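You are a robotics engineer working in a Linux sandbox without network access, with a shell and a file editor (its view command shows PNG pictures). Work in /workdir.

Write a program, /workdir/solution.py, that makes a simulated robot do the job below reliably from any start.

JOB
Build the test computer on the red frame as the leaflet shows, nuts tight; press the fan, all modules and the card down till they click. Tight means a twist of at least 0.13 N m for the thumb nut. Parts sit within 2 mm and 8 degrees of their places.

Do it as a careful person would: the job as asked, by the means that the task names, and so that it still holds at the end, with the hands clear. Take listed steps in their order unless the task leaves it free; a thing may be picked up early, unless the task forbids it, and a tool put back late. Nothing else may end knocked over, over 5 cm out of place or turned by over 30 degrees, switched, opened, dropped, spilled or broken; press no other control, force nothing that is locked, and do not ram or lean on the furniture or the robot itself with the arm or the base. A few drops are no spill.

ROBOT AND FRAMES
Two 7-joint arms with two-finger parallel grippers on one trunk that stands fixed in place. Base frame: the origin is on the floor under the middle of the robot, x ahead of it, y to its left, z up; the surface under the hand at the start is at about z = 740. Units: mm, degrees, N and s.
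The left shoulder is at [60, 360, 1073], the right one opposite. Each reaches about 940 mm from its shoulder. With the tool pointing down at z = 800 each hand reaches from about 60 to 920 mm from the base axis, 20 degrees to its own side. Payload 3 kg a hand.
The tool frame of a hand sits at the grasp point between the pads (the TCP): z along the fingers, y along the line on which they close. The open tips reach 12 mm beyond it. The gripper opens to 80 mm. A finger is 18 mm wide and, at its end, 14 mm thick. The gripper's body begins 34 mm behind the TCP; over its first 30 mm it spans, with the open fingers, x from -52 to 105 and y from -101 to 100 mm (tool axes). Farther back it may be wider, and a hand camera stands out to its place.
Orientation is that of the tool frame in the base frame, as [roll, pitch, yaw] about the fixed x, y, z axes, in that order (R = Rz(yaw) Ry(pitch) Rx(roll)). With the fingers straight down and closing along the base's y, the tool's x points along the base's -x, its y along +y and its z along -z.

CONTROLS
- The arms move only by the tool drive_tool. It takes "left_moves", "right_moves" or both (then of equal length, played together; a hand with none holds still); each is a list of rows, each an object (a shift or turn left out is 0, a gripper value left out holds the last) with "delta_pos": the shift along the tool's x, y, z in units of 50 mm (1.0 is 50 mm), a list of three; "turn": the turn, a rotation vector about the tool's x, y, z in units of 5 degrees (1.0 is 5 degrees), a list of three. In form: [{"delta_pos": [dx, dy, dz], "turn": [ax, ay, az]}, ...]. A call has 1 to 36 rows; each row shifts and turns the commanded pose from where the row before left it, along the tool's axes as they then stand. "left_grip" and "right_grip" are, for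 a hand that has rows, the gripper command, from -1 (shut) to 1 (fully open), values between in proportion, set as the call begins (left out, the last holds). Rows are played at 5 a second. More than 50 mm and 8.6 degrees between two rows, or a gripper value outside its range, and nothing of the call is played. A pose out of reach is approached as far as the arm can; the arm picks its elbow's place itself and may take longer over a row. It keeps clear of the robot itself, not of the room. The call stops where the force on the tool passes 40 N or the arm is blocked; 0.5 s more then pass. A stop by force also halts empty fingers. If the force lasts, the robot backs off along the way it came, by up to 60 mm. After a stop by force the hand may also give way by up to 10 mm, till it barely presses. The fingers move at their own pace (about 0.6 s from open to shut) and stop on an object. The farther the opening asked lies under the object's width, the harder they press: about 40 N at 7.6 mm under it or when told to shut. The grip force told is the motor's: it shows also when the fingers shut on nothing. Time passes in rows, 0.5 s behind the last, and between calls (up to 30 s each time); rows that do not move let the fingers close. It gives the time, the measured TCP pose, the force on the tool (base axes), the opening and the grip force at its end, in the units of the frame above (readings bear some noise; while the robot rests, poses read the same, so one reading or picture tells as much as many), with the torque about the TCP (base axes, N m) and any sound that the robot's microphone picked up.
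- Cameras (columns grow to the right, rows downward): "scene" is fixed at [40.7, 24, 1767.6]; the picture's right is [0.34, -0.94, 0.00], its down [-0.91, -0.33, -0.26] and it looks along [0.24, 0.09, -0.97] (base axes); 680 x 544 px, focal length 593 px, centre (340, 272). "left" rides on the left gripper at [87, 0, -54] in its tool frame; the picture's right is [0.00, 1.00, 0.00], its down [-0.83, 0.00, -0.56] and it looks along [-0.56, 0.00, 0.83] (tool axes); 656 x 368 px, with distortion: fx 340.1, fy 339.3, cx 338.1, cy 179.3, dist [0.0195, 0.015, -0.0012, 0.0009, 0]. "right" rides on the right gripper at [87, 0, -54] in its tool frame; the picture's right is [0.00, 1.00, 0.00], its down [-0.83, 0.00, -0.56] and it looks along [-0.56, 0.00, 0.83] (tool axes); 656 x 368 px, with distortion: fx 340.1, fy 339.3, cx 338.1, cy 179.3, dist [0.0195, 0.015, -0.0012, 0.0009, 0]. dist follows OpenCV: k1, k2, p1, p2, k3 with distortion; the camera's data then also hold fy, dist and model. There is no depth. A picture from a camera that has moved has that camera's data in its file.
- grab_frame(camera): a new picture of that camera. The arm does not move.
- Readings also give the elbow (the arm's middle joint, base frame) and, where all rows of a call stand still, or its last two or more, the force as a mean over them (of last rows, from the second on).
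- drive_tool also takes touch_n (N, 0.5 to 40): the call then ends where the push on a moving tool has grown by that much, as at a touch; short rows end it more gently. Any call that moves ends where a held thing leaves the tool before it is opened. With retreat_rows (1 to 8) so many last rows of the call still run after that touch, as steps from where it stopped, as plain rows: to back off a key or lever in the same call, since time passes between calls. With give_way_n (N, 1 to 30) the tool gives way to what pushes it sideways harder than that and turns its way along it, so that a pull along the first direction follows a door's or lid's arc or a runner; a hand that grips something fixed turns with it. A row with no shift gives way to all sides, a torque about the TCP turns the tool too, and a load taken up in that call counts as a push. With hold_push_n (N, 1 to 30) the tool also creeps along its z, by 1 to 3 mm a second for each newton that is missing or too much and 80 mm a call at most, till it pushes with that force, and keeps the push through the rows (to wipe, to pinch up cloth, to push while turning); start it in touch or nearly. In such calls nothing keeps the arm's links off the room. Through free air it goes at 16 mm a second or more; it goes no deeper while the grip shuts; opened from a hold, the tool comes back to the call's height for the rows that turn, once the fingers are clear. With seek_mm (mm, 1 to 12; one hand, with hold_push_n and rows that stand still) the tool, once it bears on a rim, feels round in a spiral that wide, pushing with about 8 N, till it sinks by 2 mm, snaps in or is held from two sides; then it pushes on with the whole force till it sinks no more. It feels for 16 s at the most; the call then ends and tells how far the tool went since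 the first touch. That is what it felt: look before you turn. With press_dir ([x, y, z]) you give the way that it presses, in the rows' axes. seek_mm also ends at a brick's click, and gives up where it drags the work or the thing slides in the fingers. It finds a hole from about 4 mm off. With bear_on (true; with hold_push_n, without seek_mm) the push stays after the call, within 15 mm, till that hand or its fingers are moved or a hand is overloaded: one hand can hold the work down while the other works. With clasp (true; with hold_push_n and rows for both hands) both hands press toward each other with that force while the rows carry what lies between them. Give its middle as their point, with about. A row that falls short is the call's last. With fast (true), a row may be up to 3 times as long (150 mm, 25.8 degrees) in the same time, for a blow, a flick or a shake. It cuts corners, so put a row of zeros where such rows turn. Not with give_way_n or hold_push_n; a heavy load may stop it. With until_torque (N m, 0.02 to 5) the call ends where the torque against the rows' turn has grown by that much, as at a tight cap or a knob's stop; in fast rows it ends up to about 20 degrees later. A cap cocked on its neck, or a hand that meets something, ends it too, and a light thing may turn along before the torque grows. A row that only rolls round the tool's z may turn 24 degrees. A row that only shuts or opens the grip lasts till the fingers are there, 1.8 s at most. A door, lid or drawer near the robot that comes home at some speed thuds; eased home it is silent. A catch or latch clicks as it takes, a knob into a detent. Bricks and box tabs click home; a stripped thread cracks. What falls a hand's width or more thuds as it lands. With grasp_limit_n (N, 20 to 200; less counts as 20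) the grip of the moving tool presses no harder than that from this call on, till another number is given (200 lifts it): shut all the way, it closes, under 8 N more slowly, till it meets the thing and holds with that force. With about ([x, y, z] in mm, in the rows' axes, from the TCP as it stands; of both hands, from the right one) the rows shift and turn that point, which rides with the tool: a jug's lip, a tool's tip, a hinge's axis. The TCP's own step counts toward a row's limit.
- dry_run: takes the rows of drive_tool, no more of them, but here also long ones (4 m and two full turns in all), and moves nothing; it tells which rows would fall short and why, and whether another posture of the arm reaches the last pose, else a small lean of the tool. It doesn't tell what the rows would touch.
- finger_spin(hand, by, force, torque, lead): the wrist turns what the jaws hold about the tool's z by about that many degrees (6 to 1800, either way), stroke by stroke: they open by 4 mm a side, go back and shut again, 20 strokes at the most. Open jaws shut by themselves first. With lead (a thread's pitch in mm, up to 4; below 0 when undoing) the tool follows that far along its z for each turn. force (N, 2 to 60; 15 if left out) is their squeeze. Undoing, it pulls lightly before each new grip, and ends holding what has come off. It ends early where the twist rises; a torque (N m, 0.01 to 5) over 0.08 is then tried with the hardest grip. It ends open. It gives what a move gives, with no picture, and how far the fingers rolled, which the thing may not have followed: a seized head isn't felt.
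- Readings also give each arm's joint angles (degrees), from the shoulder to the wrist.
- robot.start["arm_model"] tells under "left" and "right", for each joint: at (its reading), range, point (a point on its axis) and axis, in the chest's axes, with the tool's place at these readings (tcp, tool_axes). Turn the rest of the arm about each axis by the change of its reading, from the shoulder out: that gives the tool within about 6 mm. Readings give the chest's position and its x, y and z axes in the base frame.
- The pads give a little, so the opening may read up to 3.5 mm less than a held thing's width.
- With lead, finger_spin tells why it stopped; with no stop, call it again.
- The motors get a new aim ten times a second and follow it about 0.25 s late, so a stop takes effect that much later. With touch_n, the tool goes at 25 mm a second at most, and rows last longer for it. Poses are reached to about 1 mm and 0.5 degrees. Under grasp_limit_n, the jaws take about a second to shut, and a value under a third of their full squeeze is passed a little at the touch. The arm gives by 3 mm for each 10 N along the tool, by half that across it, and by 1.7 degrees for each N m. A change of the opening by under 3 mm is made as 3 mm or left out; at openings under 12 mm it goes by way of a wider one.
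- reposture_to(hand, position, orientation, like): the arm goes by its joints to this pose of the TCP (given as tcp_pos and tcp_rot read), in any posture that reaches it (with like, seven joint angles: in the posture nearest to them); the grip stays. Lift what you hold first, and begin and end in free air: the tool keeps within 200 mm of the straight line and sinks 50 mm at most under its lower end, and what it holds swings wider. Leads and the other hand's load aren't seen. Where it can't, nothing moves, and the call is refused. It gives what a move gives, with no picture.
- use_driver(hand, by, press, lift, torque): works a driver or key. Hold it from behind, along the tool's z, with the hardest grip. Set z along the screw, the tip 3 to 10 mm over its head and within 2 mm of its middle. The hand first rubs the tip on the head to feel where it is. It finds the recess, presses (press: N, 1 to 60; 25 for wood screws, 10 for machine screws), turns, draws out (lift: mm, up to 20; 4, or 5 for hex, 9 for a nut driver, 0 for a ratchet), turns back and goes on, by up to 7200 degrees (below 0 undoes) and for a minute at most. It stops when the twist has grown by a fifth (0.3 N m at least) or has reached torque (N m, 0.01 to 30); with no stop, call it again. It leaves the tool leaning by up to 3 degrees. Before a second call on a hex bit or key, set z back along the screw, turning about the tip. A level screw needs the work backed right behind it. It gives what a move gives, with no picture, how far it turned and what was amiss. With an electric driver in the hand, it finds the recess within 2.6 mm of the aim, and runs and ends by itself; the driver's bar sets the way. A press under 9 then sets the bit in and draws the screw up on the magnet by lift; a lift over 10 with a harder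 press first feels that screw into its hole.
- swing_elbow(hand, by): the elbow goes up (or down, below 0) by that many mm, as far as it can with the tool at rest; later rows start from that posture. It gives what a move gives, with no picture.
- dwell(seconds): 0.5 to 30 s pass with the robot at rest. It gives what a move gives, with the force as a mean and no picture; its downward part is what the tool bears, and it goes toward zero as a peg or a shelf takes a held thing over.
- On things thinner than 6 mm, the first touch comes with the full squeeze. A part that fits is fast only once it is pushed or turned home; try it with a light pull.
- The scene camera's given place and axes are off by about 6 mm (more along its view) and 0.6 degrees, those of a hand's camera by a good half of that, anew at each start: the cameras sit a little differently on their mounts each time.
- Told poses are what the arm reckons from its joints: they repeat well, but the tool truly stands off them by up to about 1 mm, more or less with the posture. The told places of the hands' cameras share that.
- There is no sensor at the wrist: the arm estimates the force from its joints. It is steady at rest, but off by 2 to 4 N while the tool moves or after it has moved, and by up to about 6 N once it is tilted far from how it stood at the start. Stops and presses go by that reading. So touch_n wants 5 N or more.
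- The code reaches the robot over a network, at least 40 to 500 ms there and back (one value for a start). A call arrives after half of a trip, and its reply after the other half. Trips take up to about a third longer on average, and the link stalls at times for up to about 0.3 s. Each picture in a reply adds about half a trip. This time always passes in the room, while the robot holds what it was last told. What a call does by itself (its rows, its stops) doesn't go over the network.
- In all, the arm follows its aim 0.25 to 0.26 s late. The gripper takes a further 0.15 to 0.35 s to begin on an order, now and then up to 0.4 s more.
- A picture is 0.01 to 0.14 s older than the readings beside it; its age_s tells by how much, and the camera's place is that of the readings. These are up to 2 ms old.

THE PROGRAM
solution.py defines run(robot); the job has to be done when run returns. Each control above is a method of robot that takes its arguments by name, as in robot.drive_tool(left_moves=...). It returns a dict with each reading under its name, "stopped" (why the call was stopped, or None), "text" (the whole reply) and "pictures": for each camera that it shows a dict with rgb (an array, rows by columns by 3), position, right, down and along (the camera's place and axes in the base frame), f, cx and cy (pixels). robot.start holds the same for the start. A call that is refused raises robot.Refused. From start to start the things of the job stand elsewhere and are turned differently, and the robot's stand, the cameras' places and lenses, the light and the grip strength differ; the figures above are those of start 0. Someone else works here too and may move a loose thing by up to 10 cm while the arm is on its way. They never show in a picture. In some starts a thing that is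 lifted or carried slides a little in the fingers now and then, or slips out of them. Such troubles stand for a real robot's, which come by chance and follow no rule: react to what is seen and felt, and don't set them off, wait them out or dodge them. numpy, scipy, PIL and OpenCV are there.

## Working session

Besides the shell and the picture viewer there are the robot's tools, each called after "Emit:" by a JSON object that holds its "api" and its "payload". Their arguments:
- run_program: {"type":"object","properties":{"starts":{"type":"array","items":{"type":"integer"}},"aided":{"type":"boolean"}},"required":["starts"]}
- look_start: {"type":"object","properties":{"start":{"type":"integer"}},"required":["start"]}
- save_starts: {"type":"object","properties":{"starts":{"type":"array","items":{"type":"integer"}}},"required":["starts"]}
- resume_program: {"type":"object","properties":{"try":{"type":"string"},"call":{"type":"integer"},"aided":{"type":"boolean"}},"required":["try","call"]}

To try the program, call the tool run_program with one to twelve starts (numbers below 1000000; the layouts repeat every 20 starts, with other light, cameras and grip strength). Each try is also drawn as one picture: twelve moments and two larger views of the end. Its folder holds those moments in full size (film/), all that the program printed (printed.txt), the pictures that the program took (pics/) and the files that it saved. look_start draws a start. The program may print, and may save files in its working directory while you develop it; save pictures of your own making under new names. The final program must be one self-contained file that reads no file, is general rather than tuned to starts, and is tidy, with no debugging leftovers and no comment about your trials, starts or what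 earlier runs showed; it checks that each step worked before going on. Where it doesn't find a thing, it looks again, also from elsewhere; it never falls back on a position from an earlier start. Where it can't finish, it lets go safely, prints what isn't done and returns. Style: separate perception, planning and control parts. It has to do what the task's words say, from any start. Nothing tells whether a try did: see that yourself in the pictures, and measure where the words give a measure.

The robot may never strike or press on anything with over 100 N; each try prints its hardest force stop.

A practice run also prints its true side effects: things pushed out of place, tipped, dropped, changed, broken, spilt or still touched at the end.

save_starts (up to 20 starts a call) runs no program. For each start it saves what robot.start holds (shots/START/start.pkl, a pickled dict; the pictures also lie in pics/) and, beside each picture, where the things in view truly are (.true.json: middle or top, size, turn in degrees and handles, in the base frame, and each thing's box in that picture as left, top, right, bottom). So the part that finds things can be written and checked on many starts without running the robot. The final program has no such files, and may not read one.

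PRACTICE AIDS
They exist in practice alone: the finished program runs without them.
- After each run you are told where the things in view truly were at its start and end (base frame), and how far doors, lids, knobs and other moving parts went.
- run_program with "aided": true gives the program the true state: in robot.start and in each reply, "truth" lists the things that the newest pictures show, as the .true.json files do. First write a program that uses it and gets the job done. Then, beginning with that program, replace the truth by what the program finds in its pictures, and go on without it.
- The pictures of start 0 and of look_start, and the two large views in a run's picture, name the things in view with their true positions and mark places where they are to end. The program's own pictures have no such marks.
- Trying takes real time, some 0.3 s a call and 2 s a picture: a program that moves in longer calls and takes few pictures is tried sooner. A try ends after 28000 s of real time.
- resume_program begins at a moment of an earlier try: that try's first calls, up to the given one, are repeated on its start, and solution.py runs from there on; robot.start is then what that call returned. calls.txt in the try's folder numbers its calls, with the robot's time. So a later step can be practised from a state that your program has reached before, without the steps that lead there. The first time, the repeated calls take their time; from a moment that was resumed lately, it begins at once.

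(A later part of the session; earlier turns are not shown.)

```bash
cd /workdir; cat src/60_arm.py src/38_tracking.py
```

```text
# ----------------------------------------------------------------------------
# Control, first part: one arm with its gripper and camera, and its travels
# ----------------------------------------------------------------------------

PARKING = {"left": placed(DOWN, (330, 620, 1030)), "right": placed(DOWN, (330, -620, 1030))}
DRIFT = 0.2  # how far the tool slides away from the shoulder for each mm by which it is pressed down


class Trouble(Exception):
    """Something did not go as planned."""


class Refusal(Trouble):
    """The robot has refused a call."""


class Astray(Trouble):
    """The frame is not where it was."""


class Lost(Trouble):
    """A part is not where it was thought to be; it should be sought round there, and round any further points."""

    def __init__(self, message, part, *points):
        super().__init__(f"the {part.kind.name} {message}")
        self.part, self.points = part, [part.middle, *points]


def rows_between(start, goal, stride):
    """Rows along the straight line from one pose to another."""
    step = difference(goal, start)
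    poses = poses_between(start, goal, int(max(np.linalg.norm(step[:3]) / stride, np.linalg.norm(step[3:]) / 7)) + 1)
    moves = [inverse(a) @ b for a, b in zip(poses, poses[1:])]
    return [{"delta_pos": (move[:3, 3] / 50).tolist(), "turn": (rotation_vector(move) / 5).tolist()} for move in moves]


class Arm:
    def __init__(self, robot, side, readings):
        self.robot, self.side, self.readings = robot, side, readings
        chest = frame_from(*readings["chest axes"][1:], readings["chest position"])
        self.kinematics = Kinematics(readings["arm_model"][side], chest)
        self.inward = 1 if side == "right" else -1  # the sense of a yaw toward the other arm
        self.lens = Lens()
        self.mount = inverse(self.pose) @ Shot(readings["pictures"][side], self.lens).told
        self.held = self.pinch = None  # the part in the fingers, posed in the tool's axes, and how it is held
        self.home = None  # where the held part can be put back
        self.parked = self.short = False  # whether it is out of the way, and whether its last rows were out of reach
        self.barred = []  # poses that it has failed to reach
        self.firm = self.examined = False  # whether the held part's pose is known, and borne out from the side
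        self.clicked = False
        self.idle = np.zeros(3)  # the force that was read just before the held part touched down

    def reading(self, name):
        return np.array(self.readings[f"{self.side}_{name}"], float)

    @property
    def pose(self):
        pose = shift(*self.reading("tcp_pos"))
        pose[:3, :3] = Rotation.from_euler("xyz", self.reading("tcp_rot"), degrees=True).as_matrix()
        return pose

    @property
    def angles(self):
        return self.reading("joint angles")

    @property
    def roll_to_middle(self):
        """The roll of the tool that brings the last joint to the middle of its range."""
        return self.kinematics.sense * ((self.kinematics.low + self.kinematics.high) / 2 - self.angles)[6]

    @property
    def gap(self):
        return float(self.reading("finger_gap"))

    @property
    def load(self):
        return (self.reading("force") - self.idle)[2]

    @property
    def grip(self):
        return Grip(self.pinch, inverse(self.held.pose), 0)

    def call(self, control, **arguments):
        try:
            reply = getattr(self.robot, control)(**arguments)
        except self.robot.Refused as refusal:
            raise Refusal(f"{control} was refused: {refusal}") from refusal
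        self.readings.update(reply)
        self.clicked |= any(line.startswith("heard") and ("snap" in line or "click" in line)
                            for line in reply["text"].splitlines())
        if self.held and "left the tool" in str(reply["stopped"]):
            self.lose()
        return reply

    def lose(self):
        part, self.held, self.pinch = Part(self.held.kind, self.pose @ self.held.pose), None, None
        raise Lost("is no longer in the hand", part, self.home[:3, 3])

    def drive(self, rows, gap=None, **options):
        """Plays rows, and tells whether nothing stopped them."""
        if gap is not None:
            options[f"{self.side}_grip"] = float(np.clip(gap / 40 - 1, -1, 1))
        for i in range(0, len(rows), 36):
            reply = self.call("drive_tool", **{f"{self.side}_moves": rows[i:i + 36]}, **options)
            self.short = "out of reach" in reply["text"]
            if reply["stopped"] or self.short:
                return False
        return True

    def rows_to(self, goal, stride=40.0):
        return rows_between(self.pose, goal, stride)

    def glide(self, goal, stride=40.0, **options):
        """Goes straight toward a pose, and tells whether nothing stopped the tool."""
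        return self.drive(self.rows_to(goal, stride) + [{}], **options)

    def move(self, goal, stride=40.0, **options):
        """Goes straight to a pose through what should be free air."""
        if np.linalg.norm(difference(goal, self.pose)) < 2 and options.get("gap") is None:
            return
        for _ in range(2):
            if not self.glide(goal, stride, **options):
                break
            if np.linalg.norm(difference(goal, self.pose)) < 6:
                return
        self.barred += [goal] * self.short
        raise Trouble(f"the {self.side} hand was stopped on its way")

    def settle(self, goal, within=0.35):
        """Corrects the pose in small steps, as the joints stick a little."""
        lever = np.radians(self.held.shape.radius if self.held else 10)
        for _ in range(8):
            error = difference(goal, self.pose)
            across = np.hypot(np.linalg.norm(error[:2]), lever * error[5])
            if across < within and abs(error[2]) < 1.0 and np.linalg.norm(error[3:]) < 0.6:
                return
            large = np.linalg.norm(error[:3]) > 1.5 or np.linalg.norm(error[3:]) > 1.0
            self.glide(nudged(self.pose, error * (1.0 if large else 0.6)))
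            within += 0.04

    def touch_down(self, depth, force):
        """Goes straight down till the tool meets this force, by depth at the most."""
        self.idle = self.reading("force")
        self.drive(self.rows_to(raised(self.pose, -depth), 2.0), touch_n=force)

    def lean(self, plumb, down):
        """One small step under load, which also takes back the drift and the tilt that the load brings.

        The tool gives way to what guides a held part, unless that is a thin one, which would topple.
        """
        error, force = 0.7 * difference(plumb, self.pose), (self.reading("force") - self.idle)[:2]
        give = 0.12 * (force - np.clip(force, -2, 2)) if self.held and not self.held.kind.thin else 0
        drift = DRIFT * down * unit((self.pose[:3, 3] - self.kinematics.shoulder)[:2]) * (self.load > 4)
        aside = np.clip(error[:2] + give, -1, 1) - drift
        return self.drive(self.rows_to(nudged(self.pose, np.r_[aside, -down, error[3:]])) + [{}, {}])

    def bear(self, force, limit):
        """Presses down ever harder toward a pose, till this force is read, a click is heard, or the tool is there."""
        for _ in range(16):
            missing = force - self.reading("force")[2]
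            if self.clicked or missing < 1 or self.pose[2, 3] < limit[2, 3]:
                return
            if not self.lean(limit, np.clip(0.3 * missing, 0.8, 2.5)):
                return

    def rock(self, force, limit, ways):
        """Bears on a part while swaying to either side and back, which frees it where it jams, till it clicks."""
        self.bear(force, limit)
        for way, steps in itertools.product(ways, (3, -6, 3)):
            if self.clicked or self.pose[2, 3] < limit[2, 3]:
                return
            row = {"delta_pos": (np.sign(steps) * 0.8 / 50 * way @ self.pose[:3, :3]).tolist()}
            self.drive([row, {}, {}] * abs(steps))
            self.bear(force, placed(limit, (*self.pose[:2, 3], limit[2, 3])))

    def relieve(self, plumb=None):
        """Comes up in small steps till the tool barely presses."""
        plumb = self.pose if plumb is None else plumb
        for _ in range(8):
            if self.load < 4.5 or not self.lean(plumb, -min(0.3 * self.load, 2.5)):
                return

    def haul(self, way, forces, length):
        """Keeps up a pull that grows from one force to another, and tells whether the tool has come this far by it."""
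        start = self.pose
        for force in np.linspace(*forces, 80):
            missing = force + (self.reading("force") - self.idle) @ way
            if (self.pose - start)[:3, 3] @ way > length:
                return True
            if missing > 2.5:
                self.drive([{"delta_pos": (min(0.2 * missing, 2.5) / 50 * way @ self.pose[:3, :3]).tolist()}, {}, {}])
            else:
                self.call("dwell", seconds=8)
        return False

    def swing(self, goal):
        """Goes by the joints to a pose in free air, ending in its best posture; tells whether there was a way."""
        try:
            reply = self.call("reposture_to", hand=self.side, position=goal[:3, 3].tolist(),
                              orientation=Rotation.from_matrix(goal[:3, :3]).as_euler("xyz", degrees=True).tolist(),
                              like=self.kinematics.posture(goal)[0].tolist())
        except Refusal:
            return False
        if reply["stopped"]:
            raise Trouble(f"the {self.side} arm was stopped in its swing")
        return True

    def trail(self, goal):
        """Goes by rows along the way of a swing, and swings as soon as that is not refused; tells whether it arrived."""
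        end = self.kinematics.posture(goal)[0]
        for share in (0.25, 0.5, 1):
            count = int(share * np.abs(end - self.angles).max() / 4) + 2
            way = np.linspace(self.angles, self.angles + share * (end - self.angles), count)
            poses = [self.pose, *map(self.kinematics.tool_at, way[1:])]
            self.drive([row for a, b in zip(poses, poses[1:]) for row in rows_between(a, b, 30)] + [{}], touch_n=25)
            if self.swing(goal):
                return True
        return np.linalg.norm(difference(goal, self.pose)) < 20

    def set_gap(self, gap):
        self.drive([{}], gap=gap)

    def let_go(self, gap):
        self.set_gap(gap)
        self.held = self.pinch = None

    def look(self):
        """A shot whose camera is tied to the TCP's reading, so that both share the arm's error."""
        shot = Shot(self.call("grab_frame", camera=self.side)["pictures"][self.side], self.lens)
        shot.tool = placed(shot.told @ inverse(self.mount), self.pose[:3, 3])
        shot.told = shot.tool @ self.mount
        shot.riders = [Body(fingers(round(self.gap)), shot.tool)]
        return shot


class Pilot:
    """Takes one hand at a time from place to place, with the other out of its way."""

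    def __init__(self, navigator):
        self.navigator = navigator

    def go(self, arm, goal, gap=None):
        for other in self.navigator.arms:
            if other is not arm:
                self.park(other)
        self.travel(arm, goal, gap)

    def park(self, arm):
        if not arm.parked:
            self.travel(arm, PARKING[arm.side])
            arm.parked = True

    def travel(self, arm, goal, gap=None):
        arm.parked = False
        if not self.navigator.straight(arm, goal):
            arm.move(self.navigator.perch(arm, arm.pose))
            perch = self.navigator.perch(arm, goal)
            if not (self.swing(arm, perch) or self.swing_outside(arm, perch) or self.trail(arm, perch)):
                arm.barred.append(goal)
                raise Trouble(f"the {arm.side} arm found no way")
        arm.move(goal, gap=gap)

    def swing(self, arm, goal):
        return any(all(arm.swing(station) for station in route) for route in self.navigator.routes(arm, goal))

    def swing_outside(self, arm, goal):
        """Where a swing near the trunk is refused, it is made farther out."""
        start, end = self.navigator.porch(arm, arm.pose), self.navigator.porch(arm, goal)
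        arm.move(start)
        if not self.swing(arm, end):
            return False
        arm.move(goal)
        return True

    def trail(self, arm, goal):
        route = next(self.navigator.routes(arm, goal), None)
        return route is not None and all(arm.swing(station) or arm.trail(station) for station in route)
# ----------------------------------------------------------------------------
# Perception, fourth part: following things from near by
# ----------------------------------------------------------------------------

def seen_in(shot, body, others):
    trace = Trace(shot, body, [*others, *shot.riders])
    trace.search(2)
    return agreement([trace])


def spun_like(part, pose):
    """The pose of a round part or of the cell, turned about its axis to be as near to another pose as can be."""
    if part.kind is CELLS:
        face = part.face * (1 if part.face @ pose[:3, 1] > 0 else -1)
        top = pose[:3, 2] if part.slope < 45 and abs(face @ pose[:3, 2]) < 0.7 else Z if part.slope >= 45 else X
        return frame_from(face, top - face * (face @ top), part.middle) @ shift(z=-10)
    axis = part.pose[:3, 2] * (-1 if part.kind is SPACERS and part.pose[:3, 2] @ pose[:3, 2] < 0 else 1)
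    return frame_from(pose[:3, 1], axis, part.pose[:3, 3]) if abs(axis @ pose[:3, 1]) < 0.5 else part.pose


def refit_holders(shot, scene):
    """Corrects the pose of the holders, which show better than the thin parts in them, and so that of these."""
    standing = [(part, scene.stand_of(part)) for part in scene.loose if part.kind.thin]
    fit(scene.holders, [shot], np.array([3, 3, 0.4, 0.05, 0.05, 0.3]), scene.bodies, (14, 6, 3, 2))
    for part, stand in standing:
        if stand is not None:
            part.pose = scene.holders.pose @ stand


def relocate(part, shot, scene, anew=True):
    """Corrects a loose part's pose from a near shot and its earlier ones, and tells whether that bears it out."""
    others, start, shots = [body for body in scene.bodies if body is not part], part.pose, [shot, *part.shots[:2]]
    if Trace(shot, part, [*others, *shot.riders]).worth.sum() < 10:
        return part.score > SURE
    if scene.stand_of(part) is not None and part.kind.thin:
        refit_holders(shot, scene)
        play = 0.3 if part.kind is CELLS else 1.5
        fit(part, [shot], np.array([play, play, 0.2, 1.5, 1.5, 1.5]), others, (5, 3, 2))
    elif scene.stand_of(part) is not None:
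        fit(part, shots, np.array([3, 3, 0.4, 0.3, 0.3, 3]), others, (12, 5, 3, 2))
    elif not anew:
        fit(part, shots, np.array([2, 2, 2, 4, 4, 4]), others, (5, 3, 2))
    else:
        score, guess = best_guess([part], shots, others, 10)
        if part.kind.round or score < SURE:
            rival = best_guess(guesses_at(part.kind, part.middle, shot.eye, scene), shots, others, 10, 4)
            guess = rival[1] if rival[0] > score + 0.03 else guess
        part.pose = guess.pose
    if level(part, scene):
        fit(part, shots, np.array([2, 2, 0.2, 0.1, 0.1, 6]), others, (4, 2, 2))
        level(part, scene)
    if part.kind.round or part.kind is CELLS and scene.stand_of(part) is None:
        part.pose = spun_like(part, start)
    part.shots = shots
    doubtful = anew and part.score < SURE
    return seen_in(shot, part, others) > ((SEEN if part.kind.thin else SURE - 0.08) if doubtful else SEEN / 2)


def pinched(pose, pinch):
    """The pose, in the tool's axes, into which the closing fingers push a part."""
    point, across = apply(pose, pinch.pose[:3, 3]), pose[:3, :3] @ pinch.pose[:3, 1]
    return shift(point[0], 0, point[2]) @ aligning(across, Y * np.sign(across[1])) @ shift(*-point) @ pose


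def edge_on(held):
    """Whether the hand's own camera sees only the edge of a held part."""
    return held.kind.thin and abs(held.face[1]) > 0.9


def seek_held(held, shot, gain):
    """Follows a part that has slid or swung in the fingers, where that suits a shot better by this gain.

    A pose counts for less the farther it is from the last one, and if it leaves few of the part's edges in sight,
    as these are easily matched by chance.
    """
    start, in_sight = held.pose, Trace(shot, held, shot.riders).worth.sum() + 1
    swings = [(slide, angle) for slide in (0, 3, 6) for angle in range(-40, 41, 8) if not slide or abs(angle) < 20]
    guesses = [Part(held.kind, shift(z=6 + slide) @ turn("y", angle) @ shift(z=-6) @ start) for slide, angle in swings]
    scores = [Trace(shot, guess, shot.riders).sweep(30) - 0.002 * abs(angle) for guess, (_, angle) in zip(guesses, swings)]
    best = seen_in(shot, held, []) + gain
    for i in np.argsort(scores)[-5:]:
        score = fit(guesses[i], [shot], np.array([6, 0.3, 4, 0.5, 8, 0.5]), reaches=(30, 6, 4, 2, 2))
        score *= min(1.4 * Trace(shot, guesses[i], shot.riders).worth.sum() / in_sight, 1)
        score -= 0.003 * max(abs(difference(guesses[i].pose, start)[4]) - 8, 0)
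        if score > best:
            best, held.pose = score, guesses[i].pose


def refit_held(held, shot):
    """Corrects a held part's pose by a shot, both in the tool's axes, and tells whether the shot shows it."""
    before = held.cloud
    score = fit(held, [shot], np.array([1.2, 0.3, 0.6, 0.5, 2.5, 0.5]), reaches=(6, 3, 2))
    if not edge_on(held) and (score < 0.6 or np.abs(held.cloud - before).max() > 1):
        seek_held(held, shot, 0.05)
    return seen_in(shot, held, []) > SEEN - 0.05


def ends_show(held, shot):
    """Whether the short edges of a part that is seen edge on lie where they should; only they tell of a slide."""
    trace = Trace(shot, held, shot.riders)
    trace.search(2)
    short = np.abs(trace.normal[:, 1]) > 0.8
    return (trace.weight * np.exp(-trace.errors()[0] ** 2))[short].sum() > 0.2 * trace.worth[short].sum()


def refit_base(base, shots, scene):
    """Corrects the pose of the frame or of a part on it, and tells whether the last shot shows it."""
    start = base.pose
    if seen_in(shots[-1], base, scene.bodies) < 0.55:
        others, best = [scene.holders, *scene.loose], (0, None)
        for reaches in ((12, 5, 3, 2), (40, 16, 8, 4, 2)):
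            moved = Body(base.shape, start)
            score = fit(moved, shots[-1:], np.array([12, 12, 0.2, 0.1, 0.1, 4]), others, reaches)
            best = max(best, (score, moved.pose), key=lambda entry: entry[0])
        if best[0] > seen_in(shots[-1], base, others) + 0.1:
            base.pose, shots = best[1], shots[-1:]
            scene.move_computer(base.pose @ inverse(start), base)
    start = base.pose
    fit(base, shots, np.array([1.5, 1.5, 0.4, 0.1, 0.1, 0.7]), scene.bodies, (6, 3, 2))
    scene.move_computer(base.pose @ inverse(start), base)
    return seen_in(shots[-1], base, scene.bodies) > SEEN


def strayed(part, slides, leans=(0,), tips=(0,)):
    """Where a part may be that is not home: a thin one slides along its slot, leans across it and tips along it."""
    along = part.kind.along
    return [Part(part.kind, part.pose @ shift(*slide * along) @ turn(lean * along + tip * np.cross(Z, along)))
            for slide, lean, tip in (itertools.product(slides, leans, tips) if part.kind.thin else [(0, 0, 0)])]


def seated(part, shot, scene, tips=()):
    """The part as a shot shows it, if that is in its seat on the computer, where it may have tipped by these angles."""
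    found = refit_base(scene.frame if part.kind is BOARDS else scene.landmark, [shot], scene)
    across = abs(unit(apply(inverse(part.pose), shot.eye)) @ part.kind.along) < 0.4
    guesses = strayed(part, (0, 4, -4, 9, -9, 15, -15) if across else (0,)) + strayed(part, (0,), tips=tips)
    others = [body for body in scene.bodies if body is not part]
    scores = [fit(guess, [shot], np.array([0.8, 0.8, 2.5, 2, 2, 2]), others, (6, 4, 2)) - 0.03 * (i > 0)
              for i, guess in enumerate(guesses)]
    seen = guesses[int(np.argmax(scores))]
    off = (seen.pose - part.pose)[:3, 3]
    least = SURE - 0.08 if part.kind is SINKS else SEEN - 0.05  # the sink's fins pass for its edge
    if (found and max(scores) > least and np.linalg.norm(off[:2]) < 1.8 + len(tips) / 2 and -3.5 < off[2] < 2
            and seen.tilt < part.tilt + 7 + max(tips, default=0)):
        return seen
    return None


def take_back(part, shots, scene):
    """Counts a part that has missed its seat as loose again, where the shots show it."""
    scene.built.remove(part)
    if shots:
        score, found = best_guess(strayed(part, range(-24, 25, 6), (0, -10, 10)), shots, scene.bodies, 6, 4)
        if score > SURE - 0.05:
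            scene.loose.append(found)


def take_stock(shots, scene, held, wanted=None):
    """Brings the loose parts up to date: those that the shots no longer show go, and missing ones are sought.

    A wanted kind is sought first, also in what was taken for something else with some doubt.
    """
    for part in list(scene.loose):
        near = [shot for shot in best_shots(shots, part.middle, part.kind.spot) if shot.shows(part.cloud).mean() > 0.9]
        others = [body for body in scene.bodies if body is not part]
        if near and (part.score < SURE + 0.08 * bool(wanted) or evidence(part, near, others) < SEEN - 0.08):
            scene.loose.remove(part)
    view = TopView(shots, scene)
    for kind in sorted(KIT, key=lambda kind: kind is not wanted):
        if scene.missing(kind, held) > 0:
            scene.loose += find_parts(kind, scene.missing(kind, held), shots, view, scene)
```

```bash
cd /workdir; cat src/35_finding.py src/36_strays.py
```

```text
# ----------------------------------------------------------------------------
# Perception, second part: finding the frame and the parts
# ----------------------------------------------------------------------------

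SEEN = 0.3  # the agreement from which a thing counts as seen
SURE = 0.5  # and that from which no better match is sought


def patches(tints, colour, bridge):
    """The outlines of a colour's patches; those less than bridge pixels apart count as one."""
    mask = (likeness(tints, colour) > 0.5).astype(np.uint8)
    mask = cv2.morphologyEx(mask, cv2.MORPH_CLOSE, np.ones((bridge, bridge), np.uint8))
    return cv2.findContours(mask, cv2.RETR_EXTERNAL, cv2.CHAIN_APPROX_NONE)[0]


def oblongs(shot, colour, height, bridge=1):
    """The oblongs round a colour's patches, taken to lie at a height: middle, sides, and the yaw of the first side."""
    for outline in patches(tint(shot.raw), colour, bridge):
        rays = shot.rays(outline[:, 0])
        yield cv2.minAreaRect((shot.eye + rays * (height - shot.eye[2]) / rays[:, 2:])[:, :2].astype(np.float32))


def find_frame(shot):
    """The frame, if the shot shows it as a red oblong."""
    guesses = []
    for middle, sides, angle in oblongs(shot, "red", FRAME_TOP):
        if 210 < max(sides) < 360 and 160 < min(sides) < 280:
            for yaw, off in itertools.product(angle + 90 * (sides[1] > sides[0]) + np.array([0, 180]),
                                              {0, round((max(sides) - 250) / 2), round((250 - max(sides)) / 2)}):
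                frame = Body(FRAME, shift(*middle, FRAME_TOP) @ turn("z", yaw) @ shift(off - 28))
                guesses.append((fit(frame, [shot], np.array([8, 8, 3, 0, 0, 3]), reaches=(14, 4, 2)), frame))
    score, frame = max(guesses, key=lambda guess: guess[0], default=(0, None))
    return frame if score > 0.45 else None


def find_board(shot, before):
    """The board on the frame, which hides most of that, if the shot shows it as a blue square or near where it was."""
    poses, height, yaw = [before.pose], before.pose[2, 3], bearing(before.pose[:3, 0])
    poses += [placed(turn("z", wrapped(angle - yaw, 90)) @ before.pose, (*middle, height))
              for middle, sides, angle in oblongs(shot, "blue", height, 9) if 120 < min(sides) and max(sides) < 230]
    boards = [Body(BOARD, pose) for pose in poses]
    scores = [fit(board, [shot], np.array([10, 10, 0.3, 0, 0, 3]), reaches=(16, 6, 3, 2)) for board in boards]
    return boards[int(np.argmax(scores))] if max(scores) > SEEN else None


def balance_colours(lens, shots, mat):
    """Sets a camera's colour balance so that the mat is grey."""
    points = apply(mat.pose, [(x, y, -10) for x in range(-300, 360, 6) for y in range(-180, -100, 6)])
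    colours = [shot.colours(shot.project(points)[None, shot.shows(points)])[0]
               for shot in shots if shot.shows(points).any()]
    lens.balance = lens.balance * 0.45 / np.median(np.concatenate(colours), 0)


class Scene:
    """Where everything is believed to be."""

    def __init__(self):
        self.frame = self.mat = self.holders = self.leaflet = None
        self.loose, self.built = [], []
        self.missed = []  # parts that were not there at a closer look
        self.stray = None  # the part that went missing last, as it was last known
        self.dragged = set()  # the kinds of part that have come along with the board

    def lay_out(self, frame):
        self.frame = frame
        self.mat, self.holders = Body(MAT, frame.pose), Body(HOLDERS, frame.pose)
        self.leaflet = Body(leaflet_room(itertools.repeat(LEAFLET_FOOT)), frame.pose @ LEAFLET_POSE)

    @property
    def bodies(self):
        return [self.frame, self.holders, *self.built, *self.loose]

    def obstacles(self, *left_out):
        return [body for body in (self.mat, self.leaflet, *self.bodies) if body not in (None, *left_out)]

    def move_computer(self, motion, moved):
        """Lets the frame and all that is built on it follow the one body that was seen to have moved."""
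        for body in (self.frame, *self.built, *self.caught):
            if body is not moved:
                body.pose = motion @ body.pose

    def heights(self, points, bodies):
        """How high the bodies reach over and under the points, and their material there."""
        eye = np.r_[points[:, :2].mean(0), 1e6]
        rays = np.c_[points[:, :2], np.full(len(points), FRAME_TOP)] - eye
        depth, what = first_hit(bodies, eye, rays)
        return eye[2] + depth * rays[:, 2], what[:, 3]

    def drop(self, part):
        """How far a part would sink till it rests on the table, the mat or the computer."""
        cloud = part.middle + (part.cloud - part.middle) * (0.5, 0.5, 1)
        return float((cloud[:, 2] - self.heights(cloud, [self.mat, self.frame, *self.built])[0]).min())

    def nearness(self, points):
        """From 1 where the stray part was last known to be to nearly 0 far from there."""
        return 1 / (1 + (np.linalg.norm((points - self.stray.middle)[..., :2], axis=-1) / 90) ** 3)

    def missing(self, kind, held=()):
        return KIT[kind] - sum(part.kind is kind for part in (*self.loose, *self.built, *held))

    def in_the_way(self, part):
        """Whether a loose part lies on the computer."""
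        return int(part.cloud[:, 2].min() > FRAME_TOP - 2 and self.frame.distance(part.cloud).min() < 45
                   and self.stand_of(part) is None)

    def caught_in(self, board):
        """The loose parts that stick in the edge of the board, and so go where that goes."""
        return [part for part in self.loose if board.distance(part.cloud).min() < 0.8
                and np.abs(apply(inverse(board.pose), part.middle)[:2]).max() > BOARD.bounds[1, 0]]

    @property
    def caught(self):
        """The loose parts that have come along with the board and still stick in it."""
        return [part for part in self.caught_in(self.landmark) if part.kind in self.dragged] if self.dragged else []

    def stand_of(self, part):
        """The pose among the holders in which a part stands, if it does."""
        return next((stand for stand in part.kind.stands
                     if np.linalg.norm(difference(part.pose, self.holders.pose @ stand)) < 9), None)

    def free_stand(self, kind):
        stands = [Part(kind, self.holders.pose @ stand) for stand in kind.stands]
        return min(stands, key=lambda stand: sum(overlap(stand, part) for part in self.loose)).pose

    @property
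    def landmark(self):
        """What shows best where the computer is."""
        return next((part for part in self.built if part.kind is BOARDS), self.frame)

    def base(self, step):
        return next((part for part in self.built if part.kind is step.base), self.frame)

    def seat(self, step):
        return self.base(step).pose @ step.seat


class TopView:
    """Shots laid together as if seen from straight above, a millimetre to the cell."""

    def __init__(self, shots, scene):
        x, y = self.x, self.y = np.meshgrid(np.arange(-520, 460.0), np.arange(-244, 220.0))
        self.points = apply(scene.mat.pose, np.stack([x, y, np.full_like(x, -2)], -1))
        coarse = self.points[2::4, 2::4].reshape(-1, 3)
        worth = np.array([shot.worth(coarse) for shot in shots])
        best = np.where(worth.max(0) > 0, worth.argmax(0), -1).reshape(-1, x.shape[1] // 4).repeat(4, 0).repeat(4, 1)
        self.colours = np.full(self.points.shape, 0.45, np.float32)
        for number, shot in enumerate(shots):
            self.colours[best == number] = shot.colours(shot.project(self.points))[best == number]
        self.scene, self.tints = scene, tint(self.colours)

    def leaflet_feet(self):
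        """For each strip behind the mat, the y up to which nothing much but the board is seen to cover the table."""
        hues, x, y = self.tints[..., :2], self.x[0], self.y[:, 0]
        wood = np.median(hues[(y > 128) & (y < 144)][:, (x > -300) & (x < 360)], (0, 1))
        covered = (np.linalg.norm(hues - wood, axis=-1) > 0.5 * np.linalg.norm(wood)).astype(np.uint8)
        for outline in patches(self.tints, "blue", 9):
            if cv2.contourArea(outline) > 3000 and y[outline[:, 0, 1].min()] < LEAFLET_FOOT - 30:
                middle, sides, angle = cv2.minAreaRect(outline)
                cv2.fillConvexPoly(covered, cv2.boxPoints((middle, np.add(sides, 12), angle)).astype(np.int32), 0)
        rows = [(covered[:, (x >= low) & (x < high)].mean(1) > 0.4) & (y >= LEAFLET_FOOT) for low, high in LEAFLET_STRIPS]
        feet = np.pad([y[row].min(initial=y[-1]) for row in rows], 1, "edge")
        return np.maximum(np.min([feet[:-2], feet[1:-1] - 8, feet[2:]], 0), LEAFLET_FOOT)

    def cue(self, name):
        """From 0 to 1 for each cell, with what the known things account for left out."""
        darkest = self.colours.min(-1)
        if name == "bright":
            cue, materials = np.clip((darkest - 0.3) / 0.6, 0, 1), ("white", "metal", "steel")
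        elif name == "dark":
            cue, materials = np.clip((0.4 - self.tints[..., 2]) / 0.2, 0, 1), ("black", "dark", "grey")
        elif name == "hub":
            return self.cue("bright") * np.minimum(2 * cv2.blur(self.cue("dark"), (41, 41)), 1) ** 2
        elif name == "ribbed":
            cue, materials = np.clip(np.abs(darkest - cv2.blur(darkest, (5, 5))) / 0.1, 0, 1), MATERIAL_NAMES
        else:
            cue, materials = likeness(self.tints, name).astype(np.float32) ** 2, (name,)
        expected = self.scene.heights(self.points[2::4, 2::4].reshape(-1, 3), self.scene.obstacles(self.scene.mat))[1]
        known = np.isin(expected, [MATERIAL_NAMES.index(material) for material in (*materials, "hole")])
        known = cv2.dilate(known.reshape(-1, cue.shape[1] // 4).astype(np.uint8), np.ones((3, 3), np.uint8))
        return np.where(known.repeat(4, 0).repeat(4, 1), np.minimum(cue, np.median(cue)), cue)

    def spots(self, kind, count):
        """The places that stand out from all sides as this kind of part would, each with its strength."""
        cue, step = self.cue(kind.cue), max(kind.spot // 8, 1)
        cue, spot = cv2.blur(cue, (step, step))[::step, ::step], kind.spot // step
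        if step > 1:
            cue = np.minimum(2 * cv2.blur(cue, (3, 3)), 1)
        disc = cv2.getStructuringElement(cv2.MORPH_ELLIPSE, (2 * spot + 1,) * 2).astype(np.float32)
        inner = cv2.filter2D(cue, -1, disc / disc.sum())
        beside = np.sort([np.roll(inner, np.round(2.2 * spot * np.array([np.cos(phase), np.sin(phase)])).astype(int), (0, 1))
                          for phase in np.radians(np.arange(0, 360, 36))], 0)
        response = inner - beside[-4:].mean(0)
        peaks = (response >= cv2.dilate(response, disc.astype(np.uint8))) & (response > 0.04)
        order = np.argsort(-response[peaks])[:count]
        return zip(self.points[::step, ::step][peaks][order], response[peaks][order] / response.max())


def best_shots(shots, point, radius, count=2):
    """The shots that show most of what lies round a point."""
    ring = point + radius * np.array([(0, 0, 0), (1, 0, 0), (-1, 0, 0), (0, 1, 0), (0, -1, 0)])
    worth = np.array([shot.worth(ring) @ shot.shows(ring) * shot.shows(ring).sum() for shot in shots])
    return [shots[i] for i in np.argsort(-worth)[:count] if worth[i] > 0]


def guesses_at(kind, point, eye, scene):
    """A part at rest in each of its stances and yaws, with its middle on the ray from the eye to a point."""
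    guesses, slant = [], (point - eye) / (point - eye)[2]
    for orientation in kind.orientations():
        part = Part(kind, placed(orientation, point - apply(orientation, kind.shape.bounds.mean(0))))
        part.pose = shift(*-scene.drop(part) * slant) @ part.pose
        guesses.append(part)
    return guesses


def best_guess(guesses, shots, others, reach, tries=3):
    """Fits the likeliest guesses, each known to within reach mm, and returns the best with its agreement."""
    shot = shots[0]
    pixels = int(np.clip(reach * shot.focal[0] / np.linalg.norm(guesses[0].middle - shot.eye), 9, 40))
    scores = [Trace(shot, guess, [*others, *shot.riders]).sweep(pixels) for guess in guesses]
    fitted = []
    for i in np.argsort(scores)[::-1][:tries]:
        part = Part(guesses[i].kind, guesses[i].pose)
        small = part.shape.radius < 20
        freedom = np.array([reach, reach, 2, 3, 3, 10] if small else [reach, reach, 5, 8, 8, 8])
        fit(part, shots[:1], freedom * (1, 1, 0.1, 0.1, 0.1, 1), others, (pixels, 6))
        fitted.append((fit(part, shots, freedom, others, (6, 4, 3, 2)), part))
    return max(fitted, key=lambda entry: entry[0])


def level(part, scene):
    """Puts a processor or a round part that nearly rests flat exactly so, and tells whether it does.

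    A round part is given the spin in which its y axis is level.
    """
    if not part.kind.round:
        flat = Part(part.kind, placed(aligning(part.pose[:3, 2], UP) @ part.pose, part.pose[:3, 3]))
        if part.kind is not PROCESSORS or part.tilt > 5 or abs(scene.drop(flat)) > 2.5:
            return False
        part.pose = raised(flat.pose, -scene.drop(flat))
        return True
    axis = part.upturned[:3, 2]
    tilt = angle_between(axis, UP)
    stance = min((0, 45, 90, 180), key=lambda angle: abs(angle - tilt))
    yaw = turn("z", bearing(axis if 12 < tilt < 168 else part.pose[:3, 1]) - 90 * (not 12 < tilt < 168))
    flat = Part(part.kind, placed(yaw @ turn("y", stance), part.pose[:3, 3]))
    if abs(tilt - stance) < 12 and abs(scene.drop(flat)) < 3.5:
        part.pose = raised(flat.pose, -scene.drop(flat))
        return True
    part.pose = placed(turn("z", bearing(axis)) @ turn("y", tilt), part.pose[:3, 3])
    return False


def settled(part, scene):
    """The pose into which a part falls that is let go nearly upright, upside down or on its side."""
    axis = part.upturned[:3, 2]
    if scene.stand_of(part) is not None:
        return part.pose
    if abs(axis[2]) > 0.7:
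        pose = aligning(axis, UP * axis[2]) @ part.upturned
    else:
        pose = turn("z", bearing(axis)) @ turn("y", 90) if part.kind.round else part.pose
    pose = placed(pose, part.pose[:3, 3])
    return raised(pose, -scene.drop(Part(part.kind, pose)))


def overlap(a, b):
    """Whether two bodies take up much the same room."""
    return min(a.distance(b.middle[None])[0], b.distance(a.middle[None])[0]) < 1


def evidence(part, shots, others):
    """How well the shots show a part, each by itself, as they may disagree by a millimetre or two."""
    return np.mean([fit(Part(part.kind, part.pose), [shot], np.array([2, 2, 0.5, 2, 2, 3]), others, (6, 3, 2))
                    for shot in shots])


def accounted_for(part, known):
    """Whether what looks like a part is one that is known already, or something on top of its like."""
    return any(overlap(part, other) or other.kind is part.kind and
               np.linalg.norm((part.middle - other.middle)[:2]) < min(part.shape.radius, 11) + 2 for other in known)


def find_parts(kind, count, shots, view, scene):
    """Up to count parts of a kind that the shots show and that the scene does not hold yet."""
    found, known = [], [*scene.loose, *scene.built]
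    strayed = scene.stray is not None and scene.stray.kind is kind
    for stand in kind.stands:
        part = Part(kind, scene.holders.pose @ stand)
        near = best_shots(shots, part.middle, kind.spot, 3)
        if near and not accounted_for(part, known):
            fit(part, near, np.array([2, 2, 1, 2, 2, 2]), scene.bodies, (5, 3, 2))
            part.score = min((1.15 if strayed else 1.7) * evidence(part, near, scene.bodies), 1)
            found.append(part)
    if strayed or sum(part.score > SEEN + 0.25 for part in found) < count:
        for point, strength in view.spots(kind, 2 * count + 3):
            near = best_shots(shots, point, 0.6 * kind.shape.radius)
            if near:
                part = best_guess(guesses_at(kind, point, near[0].eye, scene), near, scene.bodies, 6 + kind.spot / 4)[1]
                part.score = evidence(part, near, scene.bodies) * (0.7 + 0.3 * strength)
                found.append(part)
    if strayed and not kind.round:
        found += Dragnet(shots, scene).find()
    found = [part for part in found if part.score > (0.6 * SEEN if strayed and kind.thin else SEEN)]
    for part in found:
        part.score *= 0.7 ** sum(other.kind is kind and other.distance(part.cloud).mean() < 1.5 for other in scene.missed)
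        part.score *= 0.8 + 0.2 * scene.nearness(part.middle) if strayed else 1
    parts = []
    for part in sorted(found, key=lambda part: -part.score):
        if not accounted_for(part, known + parts):
            level(part, scene)
            if strayed and not kind.round:
                part.shots = best_shots(shots, part.middle, 0.6 * kind.shape.radius)
                part.pose = named_as_before(part, scene.stray.pose, part.shots)
            parts.append(part)
    return parts[:count]
# ----------------------------------------------------------------------------
# Perception, third part: finding a part that has fallen, whatever its pose
# ----------------------------------------------------------------------------

class Clues:
    """What a shot says for or against each material at half its resolution, beyond what the scene accounts for."""

    def __init__(self, shot, scene):
        self.shot, self.focal, self.half = shot, shot.focal[0] / 2, shot.size // 8 * 2
        u, v = np.meshgrid(*[np.arange(-half, half) / self.focal for half in self.half])
        self.rays = np.stack([u, v, np.ones_like(u)], -1) @ shot.pose[:3, :3].T
        pixels = shot.project(shot.eye + 100 * self.rays)
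        tints = tint(shot.colours(pixels))
        bodies = [scene.mat, *scene.bodies, scene.leaflet, *shot.riders]
        self.depth, what = (np.reshape(values, (*self.half[::-1], -1)).repeat(2, 0).repeat(2, 1)
                            for values in first_hit(bodies, shot.eye, self.rays[::2, ::2].reshape(-1, 3)))
        self.points = shot.eye + self.rays * np.minimum(self.depth, 1e4)
        ground = apply(inverse(scene.mat.pose), self.points)[..., :2]
        telling = shot.inside(pixels) & (what[..., 0] <= len(scene.bodies)) & ((ground > TABLE[0]) & (ground < TABLE[1])).all(-1)
        likes, explained = [likeness(tints, material) for material in MATERIAL_NAMES], np.zeros(u.shape)
        for on_mat, material in itertools.product((False, True), range(len(likes))):
            where, like = ((what[..., 0] == 0) == on_mat) & (what[..., 3] == material), likes[material]
            if on_mat and (where & telling).any():
                like = self.like_ground(tints, np.median(tints[where & telling], 0))
            explained = np.maximum(explained, like * cv2.dilate(where.astype(np.uint8), np.ones((3, 3), np.uint8)))
        self.gains = ((np.array(likes) - explained - 0.1) * telling).astype(np.float32)
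        self.gains[:, [0, -1]] = self.gains[:, :, [0, -1]] = 0

    @staticmethod
    def like_ground(tints, usual):
        """How well tints suit the mat or the table, which may be in the shade but are not much brighter."""
        light = np.log(tints[..., 2] / usual[2] + 0.01)
        off = (((tints - usual)[..., :2] / 0.12) ** 2).sum(-1) + (np.maximum(light - 0.12, 0) / 0.15) ** 2
        return (1 - np.clip(-light - 0.15, 0, 0.5)) / (1 + off)

    def support(self, points, normals, materials):
        """How much the shot gains from each of many poses of a part, given by the points of its skin."""
        local = apply(inverse(self.shot.pose), points)
        facing = np.maximum(-(normals * unit(points - self.shot.eye)).sum(-1), 0)
        cells = local[..., :2] * self.focal / np.maximum(local[..., 2:], 1) + self.half + 0.5
        u, v = np.moveaxis(np.clip(cells, 0, 2 * self.half - 1).astype(int), -1, 0)
        materials = np.where((materials == WHITE) & (normals[..., 2] > 0.7), LIT, materials)
        return 4 * (facing * self.gains[materials, v, u] * (local[..., 2] < self.depth[v, u, 0] + 5)).mean(-1)


class Dragnet:
    """Tries thousands of poses of a fallen part wherever the shots show something new, and improves the best."""

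    def __init__(self, shots, scene):
        self.scene, self.kind, self.clues = scene, scene.stray.kind, [Clues(shot, scene) for shot in shots]
        self.random = np.random.default_rng(0)
        self.corner = scene.mat.pose[:2, 3] - (300, 600)
        grid = np.stack(np.meshgrid(np.arange(0, 600, 2.5), np.arange(0, 1200, 2.5), indexing="ij"), -1)
        heights, materials = (values.reshape(grid.shape[:2]) for values in
                              scene.heights(grid.reshape(-1, 2) + self.corner, [scene.mat, *scene.bodies]))
        self.floor = cv2.erode(np.where(materials == HOLE, np.minimum(heights, FRAME_TOP - 10), heights), np.ones((2, 2)))
        self.ground = cv2.dilate(heights, np.ones((3, 3)))

    def over(self, heights, points):
        """How high points lie over a map of heights."""
        cells = np.clip(((points[..., :2] - self.corner) / 2.5 + 0.5).astype(int), 0, np.array(heights.shape) - 1)
        return points[..., 2] - heights[cells[..., 0], cells[..., 1]]

    def worth(self, turns, middles):
        """How well the shots bear poses out, less what it counts against them to cut into things or to hover."""
        points, normals, materials = self.kind.shape.skin
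        points, normals = points @ turns.transpose(0, 2, 1) + middles[:, None], normals @ turns.transpose(0, 2, 1)
        return (sum(clues.support(points, normals, materials) for clues in self.clues) / len(self.clues)
                - np.clip(-self.over(self.floor, points) / 3 - 0.3, 0, 1).mean(1)
                - np.clip(self.over(self.ground, points).min(1) - 2, 0, 30) / 30)

    def cast(self, count):
        """Random turns and middles, each with a point of the part's skin where a shot has that material to spare."""
        points, _, materials = self.kind.shape.skin
        stances = self.random.choice([stance[:3, :3] for stance, _ in self.kind.stances], count)
        tilts = self.random.normal(size=(count, 3)) * (1, 1, 0) * self.random.choice([0, 10, 25, 70], (count, 1))
        turns = (Rotation.from_euler("z", self.random.uniform(0, 360, (count, 1)), degrees=True)
                 * Rotation.from_rotvec(tilts, degrees=True)).as_matrix() @ stances
        middles, anchors = np.zeros((count, 3)), self.random.integers(len(points), size=count)
        for (number, clues), material in itertools.product(enumerate(self.clues), np.unique(materials)):
            rows = np.flatnonzero((np.arange(count) % len(self.clues) == number) & (materials[anchors] == material))
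            odds = (np.maximum(cv2.blur(clues.gains[material], (2, 2)), 0.01) ** 3 * self.scene.nearness(clues.points)).ravel()
            cells = self.random.choice(len(odds), len(rows), p=odds / odds.sum())
            rays, cloud = clues.rays.reshape(-1, 3)[cells], points @ turns[rows].transpose(0, 2, 1)
            middle = clues.points.reshape(-1, 3)[cells] - cloud[np.arange(len(rows)), anchors[rows]]
            for _ in range(2):
                rise = -np.quantile(self.over(self.floor, cloud + middle[:, None]), 0.03, axis=1, keepdims=True)
                middle += rays * rise / np.minimum(rays[:, 2:], -0.3)
            middles[rows] = middle
        return turns, middles

    def catch(self):
        """The likeliest poses, each unlike the others."""
        (turns, middles), shape = self.cast(6000), self.kind.shape
        worth = self.worth(turns, middles)
        for kept, rounds, stride in ((400, 4, 0.16), (120, 8, 0.1), (40, 16, 0.05), (10, 24, 0.025)):
            order = np.argsort(-worth * self.scene.nearness(middles) ** 0.2)
            sorts = np.c_[middles / (4 + shape.radius / 4), 2 * turns[:, 2], 2 * np.abs(turns[:, :2] @ self.kind.along)]
            best = order[np.sort(np.unique(np.round(sorts[order]), axis=0, return_index=True)[1])[:kept]]
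            turns, middles, worth, kept = turns[best], middles[best], worth[best], len(best)
            for _ in range(rounds):
                steps = self.random.normal(size=(5 * kept, 6)) * stride * (self.random.random((5 * kept, 6)) < 0.5)
                tried = (Rotation.from_rotvec(steps[:, 3:]).as_matrix() @ turns.repeat(5, 0),
                         middles.repeat(5, 0) + steps[:, :3] * (10 + shape.radius / 2))
                values = self.worth(*tried)
                rows = values.reshape(kept, 5).argmax(1) + 5 * np.arange(kept)
                better = values[rows] > worth
                turns[better], middles[better], worth[better] = (new[rows[better]] for new in (*tried, values))
        poses = np.tile(np.eye(4), (len(worth), 1, 1))
        poses[:, :3, :3], poses[:, :3, 3] = turns, middles - turns @ shape.bounds.mean(0)
        return poses[worth > 0]

    def find(self):
        """Parts at the likeliest poses, fitted to the edges in the shots and scored by them."""
        found, others = [], self.scene.bodies
        for pose in self.catch():
            part = Part(self.kind, pose)
            near = best_shots([clues.shot for clues in self.clues], part.middle, 0.6 * part.shape.radius, 3)
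            if near and not (self.kind is BOARDS and part.tilt > 60):
                fit(part, near, np.array([4, 4, 4, 8, 8, 8]), others, (12, 6, 4, 3, 2))
                part.score = evidence(part, near, others)
                found.append(part)
        return found


def named_as_before(part, before, shots):
    """Of the poses in which a part looks the same, that which is nearest to the one it had; print tells the drive's top."""
    if part.kind is CELLS:
        return spun_like(part, before)
    pose = part.pose
    if part.kind is DRIVES:
        bands = [apply(pose, [(0, y, z) for y in range(-34, 35) for z in range(low, low + 6)]) for low in (53, 11)]
        top, bottom = (sum(shot.colours(shot.project(band)[None]).mean() for shot in shots) for band in bands)
        if part.tilt > 135 or part.tilt > 45 and bottom > top:
            pose = pose @ shift(z=70) @ turn("y", 180)
    return min((pose @ twin for twin in yaws(part.kind.stances[0][1])),
               key=lambda pose: np.linalg.norm(difference(pose, before)[3:]))
```

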